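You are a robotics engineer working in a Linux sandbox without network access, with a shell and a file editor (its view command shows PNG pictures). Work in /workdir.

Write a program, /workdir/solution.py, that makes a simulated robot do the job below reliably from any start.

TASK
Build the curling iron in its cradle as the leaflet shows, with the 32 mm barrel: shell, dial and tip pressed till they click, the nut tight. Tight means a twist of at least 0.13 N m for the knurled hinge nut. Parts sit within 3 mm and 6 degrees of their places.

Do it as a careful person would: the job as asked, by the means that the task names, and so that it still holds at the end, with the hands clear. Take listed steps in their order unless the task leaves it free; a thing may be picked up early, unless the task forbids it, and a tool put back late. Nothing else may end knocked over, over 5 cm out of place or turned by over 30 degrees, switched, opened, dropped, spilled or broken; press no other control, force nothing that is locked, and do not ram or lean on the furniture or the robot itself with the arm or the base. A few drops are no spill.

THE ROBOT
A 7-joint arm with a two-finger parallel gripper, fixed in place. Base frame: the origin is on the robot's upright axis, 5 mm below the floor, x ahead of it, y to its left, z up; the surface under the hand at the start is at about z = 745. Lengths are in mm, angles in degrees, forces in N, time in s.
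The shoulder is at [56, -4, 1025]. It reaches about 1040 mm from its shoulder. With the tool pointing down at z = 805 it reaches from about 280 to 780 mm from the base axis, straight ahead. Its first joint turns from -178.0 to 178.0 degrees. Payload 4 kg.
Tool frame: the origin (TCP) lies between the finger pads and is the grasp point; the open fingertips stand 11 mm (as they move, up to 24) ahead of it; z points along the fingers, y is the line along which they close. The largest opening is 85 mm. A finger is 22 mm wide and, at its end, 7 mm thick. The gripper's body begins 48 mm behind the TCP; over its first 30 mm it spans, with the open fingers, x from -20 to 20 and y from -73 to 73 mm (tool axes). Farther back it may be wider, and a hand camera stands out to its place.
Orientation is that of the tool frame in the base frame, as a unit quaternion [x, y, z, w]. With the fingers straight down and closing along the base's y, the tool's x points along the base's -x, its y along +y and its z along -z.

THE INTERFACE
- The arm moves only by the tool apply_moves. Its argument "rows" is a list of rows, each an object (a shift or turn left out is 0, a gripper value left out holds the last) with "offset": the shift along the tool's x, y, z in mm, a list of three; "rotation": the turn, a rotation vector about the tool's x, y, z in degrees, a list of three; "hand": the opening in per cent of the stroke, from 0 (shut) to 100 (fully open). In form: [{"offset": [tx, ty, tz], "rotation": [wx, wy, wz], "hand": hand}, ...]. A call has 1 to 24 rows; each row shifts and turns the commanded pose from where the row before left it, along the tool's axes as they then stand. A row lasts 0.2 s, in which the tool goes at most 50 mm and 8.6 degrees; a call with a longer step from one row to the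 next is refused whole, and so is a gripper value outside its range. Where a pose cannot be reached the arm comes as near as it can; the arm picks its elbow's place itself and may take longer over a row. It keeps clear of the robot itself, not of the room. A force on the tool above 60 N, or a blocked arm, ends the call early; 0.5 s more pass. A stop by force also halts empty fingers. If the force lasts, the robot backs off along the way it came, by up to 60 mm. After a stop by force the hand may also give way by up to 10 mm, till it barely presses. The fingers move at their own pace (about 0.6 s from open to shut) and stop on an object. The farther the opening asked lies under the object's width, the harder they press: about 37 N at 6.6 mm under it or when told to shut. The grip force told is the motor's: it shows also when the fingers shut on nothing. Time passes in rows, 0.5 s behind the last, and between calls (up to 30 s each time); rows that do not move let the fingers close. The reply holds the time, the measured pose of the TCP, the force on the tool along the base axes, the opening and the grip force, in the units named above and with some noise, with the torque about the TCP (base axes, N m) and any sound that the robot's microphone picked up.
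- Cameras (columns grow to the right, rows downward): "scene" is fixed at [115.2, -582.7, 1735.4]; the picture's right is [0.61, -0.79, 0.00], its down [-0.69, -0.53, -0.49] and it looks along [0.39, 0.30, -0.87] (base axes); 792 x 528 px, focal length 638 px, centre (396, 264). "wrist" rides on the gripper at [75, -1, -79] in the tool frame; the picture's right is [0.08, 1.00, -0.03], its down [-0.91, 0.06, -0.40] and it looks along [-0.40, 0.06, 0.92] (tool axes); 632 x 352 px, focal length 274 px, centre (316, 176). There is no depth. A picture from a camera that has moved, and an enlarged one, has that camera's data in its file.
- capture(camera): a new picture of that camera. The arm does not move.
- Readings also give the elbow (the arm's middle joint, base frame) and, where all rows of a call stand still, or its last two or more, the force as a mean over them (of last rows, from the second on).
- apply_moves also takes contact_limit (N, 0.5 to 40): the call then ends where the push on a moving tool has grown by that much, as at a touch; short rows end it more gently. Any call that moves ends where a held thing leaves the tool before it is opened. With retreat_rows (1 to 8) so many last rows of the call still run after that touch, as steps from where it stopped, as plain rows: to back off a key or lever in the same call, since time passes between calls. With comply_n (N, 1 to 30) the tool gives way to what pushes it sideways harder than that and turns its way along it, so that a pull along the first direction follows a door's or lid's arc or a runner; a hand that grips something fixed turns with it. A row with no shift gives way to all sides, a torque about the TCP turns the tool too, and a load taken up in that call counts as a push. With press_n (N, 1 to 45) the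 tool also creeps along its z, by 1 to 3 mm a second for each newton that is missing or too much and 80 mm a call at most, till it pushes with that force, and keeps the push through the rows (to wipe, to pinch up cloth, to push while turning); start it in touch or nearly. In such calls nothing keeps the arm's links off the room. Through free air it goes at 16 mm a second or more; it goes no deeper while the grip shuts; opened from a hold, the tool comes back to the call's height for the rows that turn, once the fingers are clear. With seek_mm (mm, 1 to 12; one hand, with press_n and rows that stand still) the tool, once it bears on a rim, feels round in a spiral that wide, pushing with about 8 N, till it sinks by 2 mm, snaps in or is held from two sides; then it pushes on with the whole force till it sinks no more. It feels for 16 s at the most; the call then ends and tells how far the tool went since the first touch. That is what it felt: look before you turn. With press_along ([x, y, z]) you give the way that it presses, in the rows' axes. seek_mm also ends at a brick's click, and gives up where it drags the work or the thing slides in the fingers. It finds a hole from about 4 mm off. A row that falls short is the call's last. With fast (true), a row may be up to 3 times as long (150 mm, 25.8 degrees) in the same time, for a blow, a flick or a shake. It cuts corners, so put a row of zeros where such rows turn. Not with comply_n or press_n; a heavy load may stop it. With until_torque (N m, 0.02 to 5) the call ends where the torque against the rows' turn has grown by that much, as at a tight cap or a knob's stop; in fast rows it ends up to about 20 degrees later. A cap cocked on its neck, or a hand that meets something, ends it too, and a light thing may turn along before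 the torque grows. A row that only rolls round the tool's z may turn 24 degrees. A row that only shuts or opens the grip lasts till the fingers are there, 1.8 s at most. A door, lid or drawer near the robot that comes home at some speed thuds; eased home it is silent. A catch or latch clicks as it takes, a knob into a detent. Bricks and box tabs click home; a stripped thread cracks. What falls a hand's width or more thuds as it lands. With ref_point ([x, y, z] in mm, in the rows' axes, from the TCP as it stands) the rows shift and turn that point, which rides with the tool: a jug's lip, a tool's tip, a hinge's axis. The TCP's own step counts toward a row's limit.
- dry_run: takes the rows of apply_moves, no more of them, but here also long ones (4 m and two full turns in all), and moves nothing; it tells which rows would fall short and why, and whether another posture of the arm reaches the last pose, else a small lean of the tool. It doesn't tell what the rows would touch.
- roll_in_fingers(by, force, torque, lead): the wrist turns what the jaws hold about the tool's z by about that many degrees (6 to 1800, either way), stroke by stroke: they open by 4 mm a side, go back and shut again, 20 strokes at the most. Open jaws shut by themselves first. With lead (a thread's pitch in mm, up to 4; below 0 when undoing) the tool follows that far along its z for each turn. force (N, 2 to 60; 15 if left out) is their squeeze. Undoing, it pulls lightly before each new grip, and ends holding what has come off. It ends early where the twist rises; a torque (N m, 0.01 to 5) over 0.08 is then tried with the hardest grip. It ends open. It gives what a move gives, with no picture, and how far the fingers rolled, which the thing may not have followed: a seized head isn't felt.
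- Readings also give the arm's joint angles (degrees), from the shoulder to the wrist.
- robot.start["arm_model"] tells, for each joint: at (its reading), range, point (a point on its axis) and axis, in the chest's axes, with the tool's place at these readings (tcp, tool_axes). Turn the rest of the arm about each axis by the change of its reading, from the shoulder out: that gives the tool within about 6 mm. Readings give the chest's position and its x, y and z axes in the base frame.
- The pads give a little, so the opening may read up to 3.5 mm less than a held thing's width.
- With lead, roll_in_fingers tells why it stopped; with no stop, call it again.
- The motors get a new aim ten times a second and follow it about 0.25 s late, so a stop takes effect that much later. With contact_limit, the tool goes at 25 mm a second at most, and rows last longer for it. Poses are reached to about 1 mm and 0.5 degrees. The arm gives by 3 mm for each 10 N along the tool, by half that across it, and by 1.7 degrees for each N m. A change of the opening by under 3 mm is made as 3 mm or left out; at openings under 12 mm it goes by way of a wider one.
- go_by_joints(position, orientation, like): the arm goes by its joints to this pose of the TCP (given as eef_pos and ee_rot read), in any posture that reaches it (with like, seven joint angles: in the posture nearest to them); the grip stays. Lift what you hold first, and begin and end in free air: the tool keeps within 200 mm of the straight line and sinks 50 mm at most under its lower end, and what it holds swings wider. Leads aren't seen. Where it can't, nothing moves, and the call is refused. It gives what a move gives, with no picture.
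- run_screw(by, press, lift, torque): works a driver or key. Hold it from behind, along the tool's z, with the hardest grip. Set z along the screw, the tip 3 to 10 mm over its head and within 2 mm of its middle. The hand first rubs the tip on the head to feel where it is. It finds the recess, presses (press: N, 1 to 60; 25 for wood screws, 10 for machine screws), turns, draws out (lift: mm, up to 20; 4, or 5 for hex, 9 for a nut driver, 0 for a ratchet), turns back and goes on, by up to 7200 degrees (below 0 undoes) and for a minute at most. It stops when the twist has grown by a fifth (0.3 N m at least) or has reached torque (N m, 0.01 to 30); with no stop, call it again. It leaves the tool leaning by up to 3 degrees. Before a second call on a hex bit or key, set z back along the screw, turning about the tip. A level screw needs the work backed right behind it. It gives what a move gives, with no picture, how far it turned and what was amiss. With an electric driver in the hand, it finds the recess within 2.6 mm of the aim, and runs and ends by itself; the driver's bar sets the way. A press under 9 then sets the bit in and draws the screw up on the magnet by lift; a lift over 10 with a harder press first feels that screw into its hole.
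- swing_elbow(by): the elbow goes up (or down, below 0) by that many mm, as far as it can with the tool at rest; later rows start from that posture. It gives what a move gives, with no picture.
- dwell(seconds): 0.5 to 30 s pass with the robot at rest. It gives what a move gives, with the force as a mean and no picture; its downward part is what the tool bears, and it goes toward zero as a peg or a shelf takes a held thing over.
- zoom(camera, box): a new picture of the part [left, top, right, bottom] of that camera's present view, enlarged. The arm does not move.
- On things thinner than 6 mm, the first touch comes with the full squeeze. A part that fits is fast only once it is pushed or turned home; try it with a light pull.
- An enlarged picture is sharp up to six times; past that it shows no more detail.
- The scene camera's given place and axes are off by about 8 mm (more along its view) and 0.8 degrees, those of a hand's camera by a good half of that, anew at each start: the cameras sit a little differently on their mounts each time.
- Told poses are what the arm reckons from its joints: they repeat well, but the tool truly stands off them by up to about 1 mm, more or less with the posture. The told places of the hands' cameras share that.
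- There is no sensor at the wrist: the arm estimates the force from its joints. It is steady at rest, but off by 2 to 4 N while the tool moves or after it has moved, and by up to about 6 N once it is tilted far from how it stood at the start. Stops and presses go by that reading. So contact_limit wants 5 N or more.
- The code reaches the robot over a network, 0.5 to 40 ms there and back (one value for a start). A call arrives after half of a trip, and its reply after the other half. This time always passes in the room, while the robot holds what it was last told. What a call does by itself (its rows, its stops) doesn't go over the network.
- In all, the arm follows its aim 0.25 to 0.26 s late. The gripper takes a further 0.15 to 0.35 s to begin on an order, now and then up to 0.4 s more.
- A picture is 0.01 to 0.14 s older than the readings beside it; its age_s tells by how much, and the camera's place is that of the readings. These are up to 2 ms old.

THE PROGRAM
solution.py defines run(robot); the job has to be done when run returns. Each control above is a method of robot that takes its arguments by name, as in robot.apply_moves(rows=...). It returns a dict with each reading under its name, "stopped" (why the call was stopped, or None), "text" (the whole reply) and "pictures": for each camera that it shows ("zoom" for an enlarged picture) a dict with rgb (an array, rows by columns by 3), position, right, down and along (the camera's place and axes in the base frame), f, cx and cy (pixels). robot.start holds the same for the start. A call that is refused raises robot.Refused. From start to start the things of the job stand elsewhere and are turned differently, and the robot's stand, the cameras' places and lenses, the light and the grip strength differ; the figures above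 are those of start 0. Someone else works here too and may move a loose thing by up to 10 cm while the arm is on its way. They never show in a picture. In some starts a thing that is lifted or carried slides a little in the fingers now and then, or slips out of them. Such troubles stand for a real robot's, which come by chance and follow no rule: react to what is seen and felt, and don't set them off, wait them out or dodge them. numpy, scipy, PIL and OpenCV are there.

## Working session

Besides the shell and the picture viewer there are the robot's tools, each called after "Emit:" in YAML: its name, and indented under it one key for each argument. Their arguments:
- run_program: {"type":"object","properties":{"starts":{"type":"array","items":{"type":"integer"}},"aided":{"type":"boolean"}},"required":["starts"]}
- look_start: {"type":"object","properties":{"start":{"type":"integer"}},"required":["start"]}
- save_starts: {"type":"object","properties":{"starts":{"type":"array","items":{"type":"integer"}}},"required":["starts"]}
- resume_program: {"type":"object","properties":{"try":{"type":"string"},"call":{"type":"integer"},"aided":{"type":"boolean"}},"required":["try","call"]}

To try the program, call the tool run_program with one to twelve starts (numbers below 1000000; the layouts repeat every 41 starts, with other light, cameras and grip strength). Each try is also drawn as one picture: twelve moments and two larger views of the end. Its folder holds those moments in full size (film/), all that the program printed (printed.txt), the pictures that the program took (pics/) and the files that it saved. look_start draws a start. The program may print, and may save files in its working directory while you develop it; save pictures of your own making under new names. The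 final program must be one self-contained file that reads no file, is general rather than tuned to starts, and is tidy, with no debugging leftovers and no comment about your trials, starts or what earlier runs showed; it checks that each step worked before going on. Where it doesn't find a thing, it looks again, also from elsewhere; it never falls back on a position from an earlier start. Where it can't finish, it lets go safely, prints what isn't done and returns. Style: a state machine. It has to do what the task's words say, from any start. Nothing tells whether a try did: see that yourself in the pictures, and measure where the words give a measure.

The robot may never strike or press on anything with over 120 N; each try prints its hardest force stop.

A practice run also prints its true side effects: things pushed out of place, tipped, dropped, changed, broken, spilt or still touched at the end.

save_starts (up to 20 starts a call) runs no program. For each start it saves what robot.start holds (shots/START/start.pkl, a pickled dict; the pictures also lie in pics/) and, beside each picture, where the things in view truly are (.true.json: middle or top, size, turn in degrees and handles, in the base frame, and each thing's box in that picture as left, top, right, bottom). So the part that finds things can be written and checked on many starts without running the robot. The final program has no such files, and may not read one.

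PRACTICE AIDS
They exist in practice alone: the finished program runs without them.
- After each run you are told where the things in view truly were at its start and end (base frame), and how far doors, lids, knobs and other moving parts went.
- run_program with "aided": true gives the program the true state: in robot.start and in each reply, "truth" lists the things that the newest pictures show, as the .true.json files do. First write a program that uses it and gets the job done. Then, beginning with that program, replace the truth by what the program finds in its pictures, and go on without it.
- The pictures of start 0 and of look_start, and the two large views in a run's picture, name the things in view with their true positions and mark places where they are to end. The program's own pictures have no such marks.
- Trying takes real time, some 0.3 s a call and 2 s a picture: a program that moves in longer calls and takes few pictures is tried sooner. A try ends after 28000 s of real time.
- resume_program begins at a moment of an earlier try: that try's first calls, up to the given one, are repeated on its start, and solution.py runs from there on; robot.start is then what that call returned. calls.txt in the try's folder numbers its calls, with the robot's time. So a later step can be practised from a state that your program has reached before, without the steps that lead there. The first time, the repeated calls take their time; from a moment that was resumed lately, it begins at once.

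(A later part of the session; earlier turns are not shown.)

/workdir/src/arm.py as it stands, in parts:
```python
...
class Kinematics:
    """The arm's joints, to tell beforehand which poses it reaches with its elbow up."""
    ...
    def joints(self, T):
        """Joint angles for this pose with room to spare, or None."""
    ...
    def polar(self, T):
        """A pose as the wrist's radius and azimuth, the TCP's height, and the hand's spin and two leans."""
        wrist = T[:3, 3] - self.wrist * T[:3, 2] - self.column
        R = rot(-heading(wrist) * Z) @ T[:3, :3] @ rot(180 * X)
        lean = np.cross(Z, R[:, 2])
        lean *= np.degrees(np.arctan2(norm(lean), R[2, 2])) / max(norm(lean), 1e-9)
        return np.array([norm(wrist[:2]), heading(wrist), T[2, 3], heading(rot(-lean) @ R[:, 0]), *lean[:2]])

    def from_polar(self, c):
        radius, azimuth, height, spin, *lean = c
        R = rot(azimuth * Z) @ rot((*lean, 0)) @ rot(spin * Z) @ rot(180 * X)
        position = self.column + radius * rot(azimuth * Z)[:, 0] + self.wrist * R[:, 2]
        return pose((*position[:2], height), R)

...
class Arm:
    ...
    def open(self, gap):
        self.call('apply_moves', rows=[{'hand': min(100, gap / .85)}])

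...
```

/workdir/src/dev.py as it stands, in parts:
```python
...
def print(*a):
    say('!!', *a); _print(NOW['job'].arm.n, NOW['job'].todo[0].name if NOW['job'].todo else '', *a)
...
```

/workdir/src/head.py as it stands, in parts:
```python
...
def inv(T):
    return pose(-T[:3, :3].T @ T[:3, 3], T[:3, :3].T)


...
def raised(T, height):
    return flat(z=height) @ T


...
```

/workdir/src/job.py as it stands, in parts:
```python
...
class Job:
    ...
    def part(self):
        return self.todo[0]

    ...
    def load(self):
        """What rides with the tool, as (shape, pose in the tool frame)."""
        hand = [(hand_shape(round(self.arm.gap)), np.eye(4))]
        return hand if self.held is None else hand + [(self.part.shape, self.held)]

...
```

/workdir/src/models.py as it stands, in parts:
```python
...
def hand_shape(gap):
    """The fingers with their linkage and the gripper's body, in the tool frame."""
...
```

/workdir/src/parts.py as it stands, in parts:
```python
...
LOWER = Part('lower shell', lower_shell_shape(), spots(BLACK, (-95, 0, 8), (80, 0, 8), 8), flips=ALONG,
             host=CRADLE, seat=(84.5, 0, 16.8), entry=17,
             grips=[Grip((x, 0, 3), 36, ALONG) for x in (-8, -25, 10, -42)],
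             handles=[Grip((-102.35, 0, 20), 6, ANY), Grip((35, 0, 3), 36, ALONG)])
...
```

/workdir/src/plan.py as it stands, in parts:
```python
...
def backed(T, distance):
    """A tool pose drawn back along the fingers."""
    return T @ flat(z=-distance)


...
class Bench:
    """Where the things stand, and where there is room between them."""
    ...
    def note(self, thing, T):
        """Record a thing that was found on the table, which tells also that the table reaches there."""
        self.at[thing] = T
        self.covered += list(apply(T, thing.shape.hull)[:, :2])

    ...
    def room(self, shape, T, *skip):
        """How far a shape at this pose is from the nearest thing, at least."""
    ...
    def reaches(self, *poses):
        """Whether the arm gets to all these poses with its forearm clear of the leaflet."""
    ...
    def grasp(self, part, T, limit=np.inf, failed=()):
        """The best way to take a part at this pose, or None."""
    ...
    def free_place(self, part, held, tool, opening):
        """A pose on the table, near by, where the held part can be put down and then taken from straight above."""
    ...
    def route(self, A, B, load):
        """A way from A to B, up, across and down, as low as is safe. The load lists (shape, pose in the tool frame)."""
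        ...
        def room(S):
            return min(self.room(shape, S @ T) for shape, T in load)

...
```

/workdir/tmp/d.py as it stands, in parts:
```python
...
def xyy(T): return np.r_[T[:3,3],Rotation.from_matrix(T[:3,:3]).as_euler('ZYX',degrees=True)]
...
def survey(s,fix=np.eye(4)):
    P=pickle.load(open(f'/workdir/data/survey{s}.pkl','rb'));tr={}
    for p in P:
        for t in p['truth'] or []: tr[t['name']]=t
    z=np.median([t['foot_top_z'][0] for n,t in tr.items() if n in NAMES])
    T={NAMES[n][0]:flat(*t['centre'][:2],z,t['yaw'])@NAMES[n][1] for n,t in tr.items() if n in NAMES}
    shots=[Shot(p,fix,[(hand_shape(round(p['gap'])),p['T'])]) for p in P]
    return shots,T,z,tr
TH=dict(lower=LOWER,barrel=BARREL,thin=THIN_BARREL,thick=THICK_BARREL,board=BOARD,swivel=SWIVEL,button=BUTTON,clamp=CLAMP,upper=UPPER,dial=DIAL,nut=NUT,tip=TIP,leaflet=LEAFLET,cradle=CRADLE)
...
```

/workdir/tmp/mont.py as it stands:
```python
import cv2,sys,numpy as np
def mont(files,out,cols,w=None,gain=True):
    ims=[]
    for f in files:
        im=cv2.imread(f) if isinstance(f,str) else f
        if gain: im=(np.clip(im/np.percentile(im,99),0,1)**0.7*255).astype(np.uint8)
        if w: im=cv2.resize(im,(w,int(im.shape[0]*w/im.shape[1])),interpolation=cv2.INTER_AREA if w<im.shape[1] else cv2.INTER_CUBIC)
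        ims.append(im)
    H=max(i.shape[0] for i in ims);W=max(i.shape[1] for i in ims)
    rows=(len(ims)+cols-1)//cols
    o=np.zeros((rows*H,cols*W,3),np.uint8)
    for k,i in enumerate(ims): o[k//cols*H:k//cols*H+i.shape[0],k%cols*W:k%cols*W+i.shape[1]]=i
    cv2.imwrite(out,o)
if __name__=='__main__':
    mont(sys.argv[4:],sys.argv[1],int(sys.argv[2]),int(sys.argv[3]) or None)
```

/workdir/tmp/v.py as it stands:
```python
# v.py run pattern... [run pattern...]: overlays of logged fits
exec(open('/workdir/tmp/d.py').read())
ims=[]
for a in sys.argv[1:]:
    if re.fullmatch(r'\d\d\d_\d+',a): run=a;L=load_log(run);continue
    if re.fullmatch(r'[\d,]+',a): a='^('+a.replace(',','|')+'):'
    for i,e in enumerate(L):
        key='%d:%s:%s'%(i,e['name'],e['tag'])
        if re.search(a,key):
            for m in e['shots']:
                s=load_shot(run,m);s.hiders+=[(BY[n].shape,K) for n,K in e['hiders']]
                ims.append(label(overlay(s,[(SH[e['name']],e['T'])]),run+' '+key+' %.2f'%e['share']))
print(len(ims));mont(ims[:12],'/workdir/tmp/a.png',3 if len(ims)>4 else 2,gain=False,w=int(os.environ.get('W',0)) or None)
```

```bash
cd /workdir && python3 tmp/v.py 023_13 '9[0-9]:clamp:(sight_held|check)'; cat > tmp/q1.py <<'E'
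exec(open('/workdir/tmp/d.py').read())
k=Kinematics(pickle.load(open('shots/14/start.pkl','rb')))
print(k.range.T)
for h in (300,340,380):
  for r in (500,530,560,580,600,610,630,660):
    print(h,r,[k.joints(k.from_polar((r,0,745+h,90*s,0,0))) is not None for s in (-1,1)],end=' | ')
  print()
for s in range(20):
    shots,T,z,tr=survey(s)
    print(s,[(n,t.get('tilt')) for n,t in tr.items() if t.get('tilt',0)>3],end=' ')
print(tr['cool tip'])
E
python3 tmp/q1.py
```

```text
12
[[-175. -126. -175.    2. -175. -117. -175.]
 [ 175.  126.  175.  145.  175.  117.  175.]]
300 500 [True, True] | 300 530 [True, True] | 300 560 [True, True] | 300 580 [True, True] | 300 600 [True, True] | 300 610 [True, True] | 300 630 [True, True] | 300 660 [False, False] | 
340 500 [True, True] | 340 530 [True, True] | 340 560 [True, True] | 340 580 [True, True] | 340 600 [True, True] | 340 610 [True, True] | 340 630 [False, False] | 340 660 [False, False] | 
380 500 [True, True] | 380 530 [True, True] | 380 560 [True, True] | 380 580 [True, True] | 380 600 [False, False] | 380 610 [False, False] | 380 630 [False, False] | 380 660 [False, False] | 
0 [('medium barrel', 90), ('cool tip', 90), ('thin barrel', 90), ('thick barrel', 90)] 1 [('medium barrel', 90), ('cool tip', 90), ('thin barrel', 90), ('thick barrel', 90)] 2 [('medium barrel', 90), ('cool tip', 90), ('thin barrel', 90), ('thick barrel', 90)] 3 [('medium barrel', 90), ('cool tip', 90), ('thin barrel', 90), ('thick barrel', 90)] 4 [('medium barrel', 90), ('cool tip', 90), ('thin barrel', 90), ('thick barrel', 90)] 5 [('medium barrel', 90), ('cool tip', 90), ('thin barrel', 90), ('thick barrel', 90)] 6 [('medium barrel', 90), ('cool tip', 90), ('thin barrel', 90), ('thick barrel', 90)] 7 [('medium barrel', 90), ('cool tip', 90), ('thin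 barrel', 90), ('thick barrel', 90)] 8 [('medium barrel', 90), ('cool tip', 90), ('thin barrel', 90), ('thick barrel', 90)] 9 [('medium barrel', 90), ('cool tip', 90), ('thin barrel', 90), ('thick barrel', 90)] 10 [('medium barrel', 90), ('cool tip', 90), ('thin barrel', 90), ('thick barrel', 90)] 11 [('medium barrel', 90), ('cool tip', 90), ('thin barrel', 90), ('thick barrel', 90)] 12 [('medium barrel', 90), ('cool tip', 90), ('thin barrel', 90), ('thick barrel', 90)] 13 [('medium barrel', 90), ('cool tip', 90), ('thin barrel', 90), ('thick barrel', 90)] 14 [('medium barrel', 90), ('cool tip', 90), ('thin barrel', 90), ('thick barrel', 90)] 15 [('medium barrel', 90), ('cool tip', 90), ('thin barrel', 90), ('thick barrel', 90)] 16 [('medium barrel', 90), ('cool tip', 90), ('thin barrel', 90), ('thick barrel', 90)] 17 [('medium barrel', 90), ('cool tip', 90), ('thin barrel', 90), ('thick barrel', 90)] 18 [('medium barrel', 90), ('cool tip', 90), ('thin barrel', 90), ('thick barrel', 90)] 19 [('medium barrel', 90), ('cool tip', 90), ('thin barrel', 90), ('thick barrel', 90)] {'name': 'cool tip', 'centre': [452.0, 58.0, 752.0], 'size': [31.0, 31.0, 26.0], 'yaw': 178.0, 'tilt': 90, 'foot_top_z': [736.0, 767.0]}
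```

View /workdir/tmp/a.png

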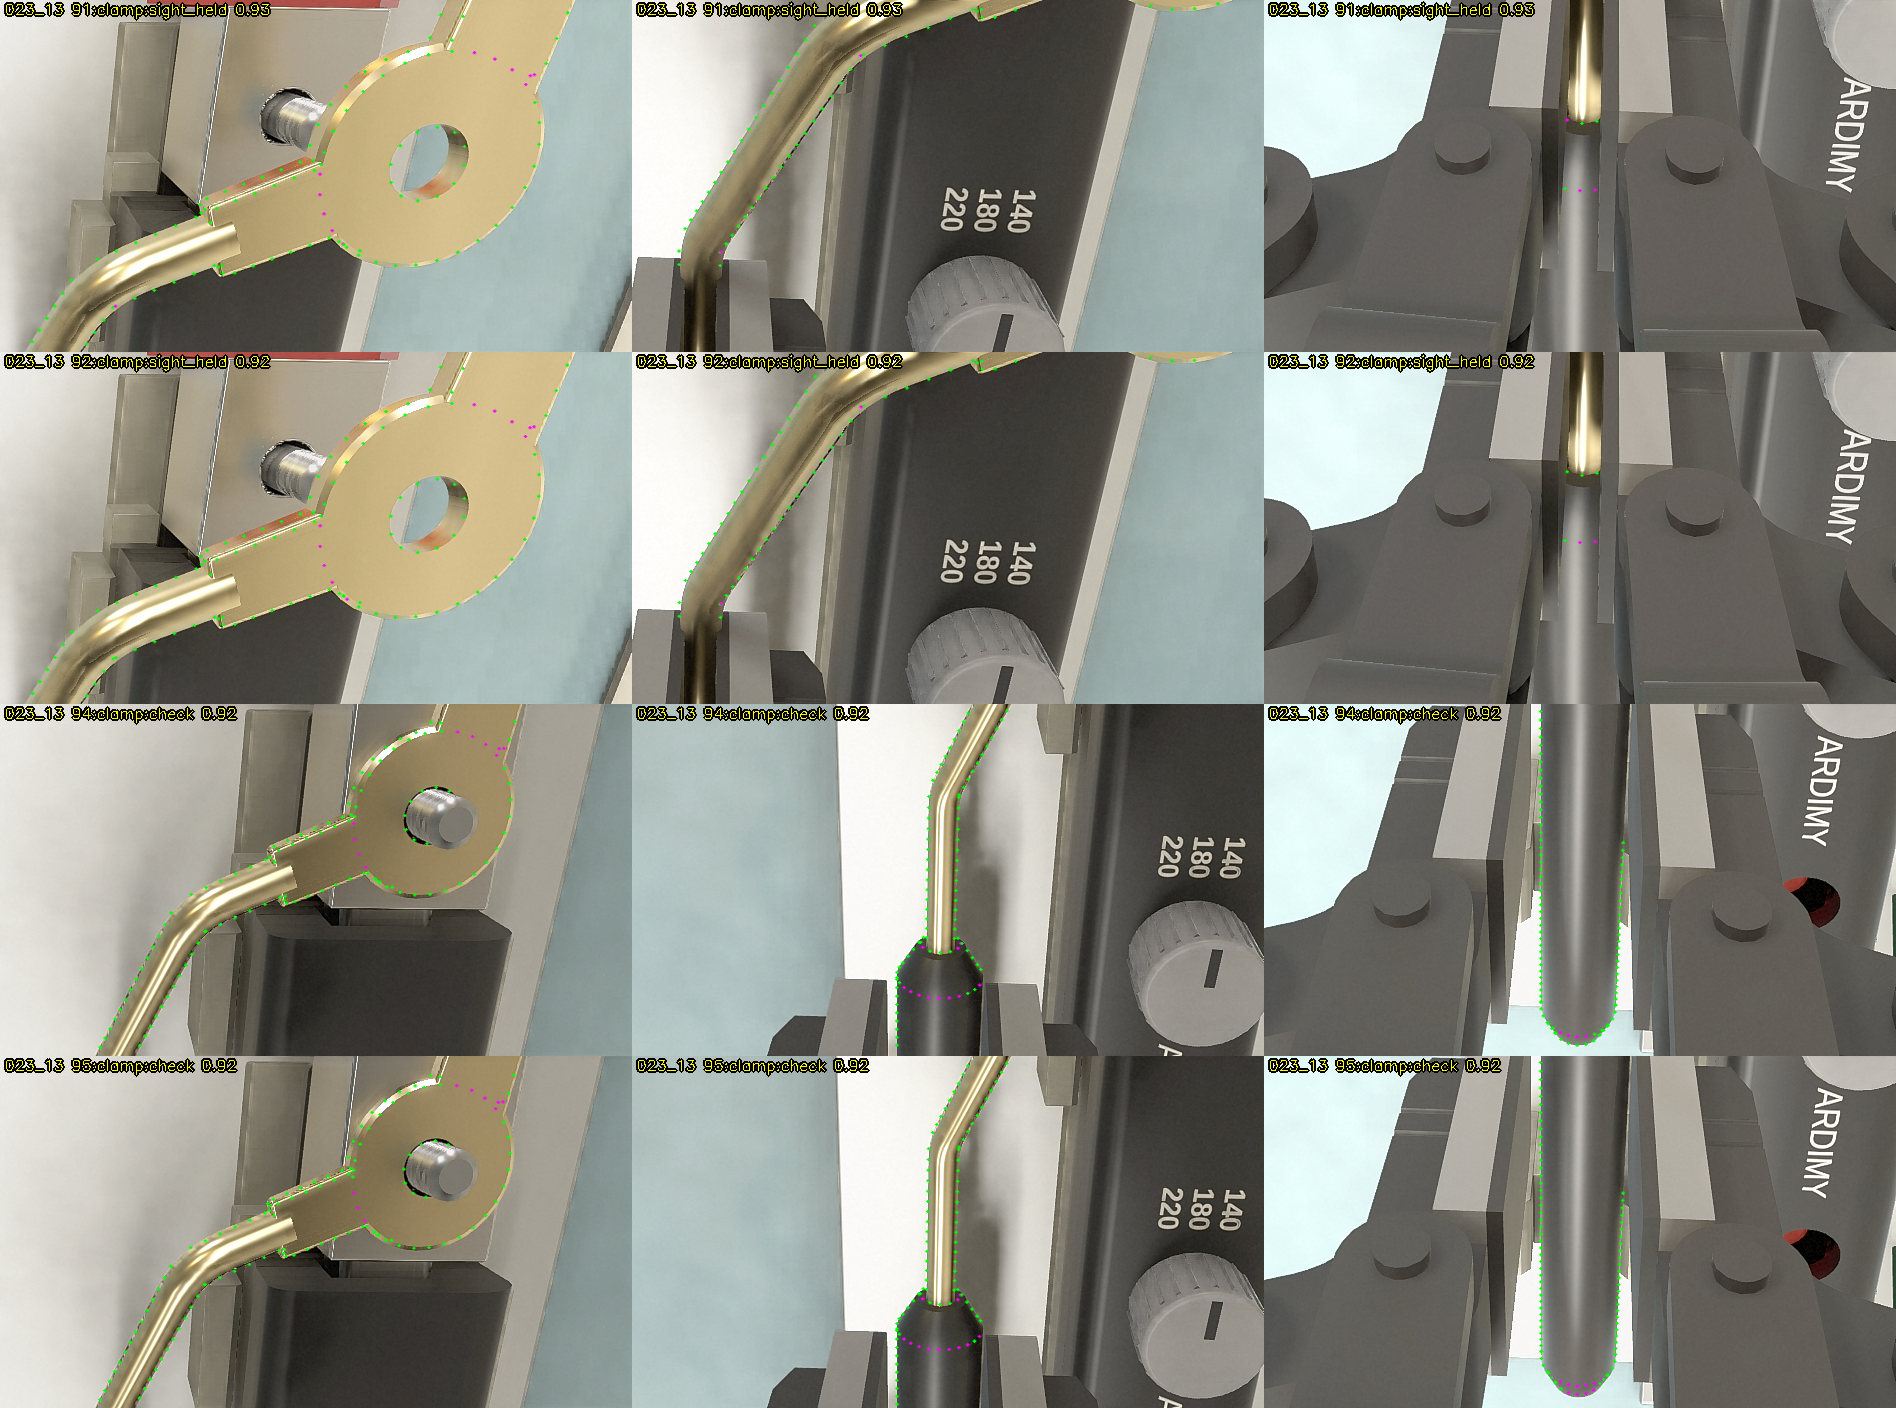

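```bash
cd /workdir && cat > tmp/q2.py <<'E'
exec(open('/workdir/tmp/d.py').read())
F=pickle.load(open('data/fix.pkl','rb'))
s=19
shots,T,z,tr=survey(s,F[s][0]);T['cradle']=F[s][1]
k=Kinematics(pickle.load(open(f'shots/{s}/start.pkl','rb')));b=Bench(k);b.table=z
for n in T: b.note(TH[n],T[n])
A=k.from_polar((500,0,1100,-90,0,0));part=LOWER
g=b.grasp(part,b.at[part]);G=b.at[part]@g.tool;print(g.width,g.opening,g.final,k.polar(G),xyy(b.at[part]))
hand=[(hand_shape(g.opening),np.eye(4))]
try: b.route(A,backed(G,90),hand);print('there ok')
except Trouble as e: print(e)
b.at.pop(part);A=raised(G,25);H=inv(g.tool);load=[(hand_shape(round(g.width)),np.eye(4)),(part.shape,H)]
for h in (0,25,40,60,85,130,300):
    S=raised(G,h);print(h,[round(b.room(sh,S@T),1) for sh,T in load],b.reaches(S))
for h in (0,25,40,60,85,130,300):
    S=raised(backed(G,90),h);print(h,[round(b.room(sh,S@T),1) for sh,T in hand],b.reaches(S))
if not g.final:
    P=b.free_place(part,H,A,g.opening);print(xyy(P),k.polar(P@g.tool))
for s in range(20): print(xyy(F[s][1])[[0,1,3]].round(),end='')
E
python3 tmp/q2.py; ls shots/19/pics
```

```text
6 14 False [694.56 -69.11 781.84  31.11   5.17  -8.56] [ 413.43 -765.18  736.    -53.      0.      0.  ]
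there ok
0 [np.float64(1.5), np.float64(5.4)] True
25 [np.float64(2.9), np.float64(8.5)] True
40 [np.float64(3.0), np.float64(8.5)] True
60 [np.float64(6.4), np.float64(8.6)] True
85 [np.float64(13.6), np.float64(9.9)] True
130 [np.float64(27.0), np.float64(13.1)] True
300 [60.0, np.float64(36.0)] False
0 [np.float64(19.9)] True
25 [np.float64(29.9)] True
40 [np.float64(40.9)] True
60 [np.float64(42.1)] True
85 [np.float64(50.3)] True
130 [60.0] False
300 [60.0] False
[ 426.29 -436.55  736.   -127.79    0.      0.  ] [543.77 -33.98 781.84 -78.81  -9.81  -1.94]
[ 591. -172.  -98.][545. -87. -93.][529. -13. -93.][ 495. -315. -123.][ 339. -434. -130.][ 386. -396. -122.][ 475. -228. -105.][ 391. -417. -125.][ 471. -409. -128.][ 585. -164. -105.][ 569. -352. -125.][541. -64. -87.][ 377. -411. -139.][538. -32. -86.][515. -76. -97.][ 544. -303. -125.][ 541. -281. -121.][ 534. -198. -103.][ 497. -329. -126.][ 345. -384. -128.]000_scene.json
000_scene.png
000_scene.true.json
000_wrist.json
000_wrist.png
000_wrist.true.json
```

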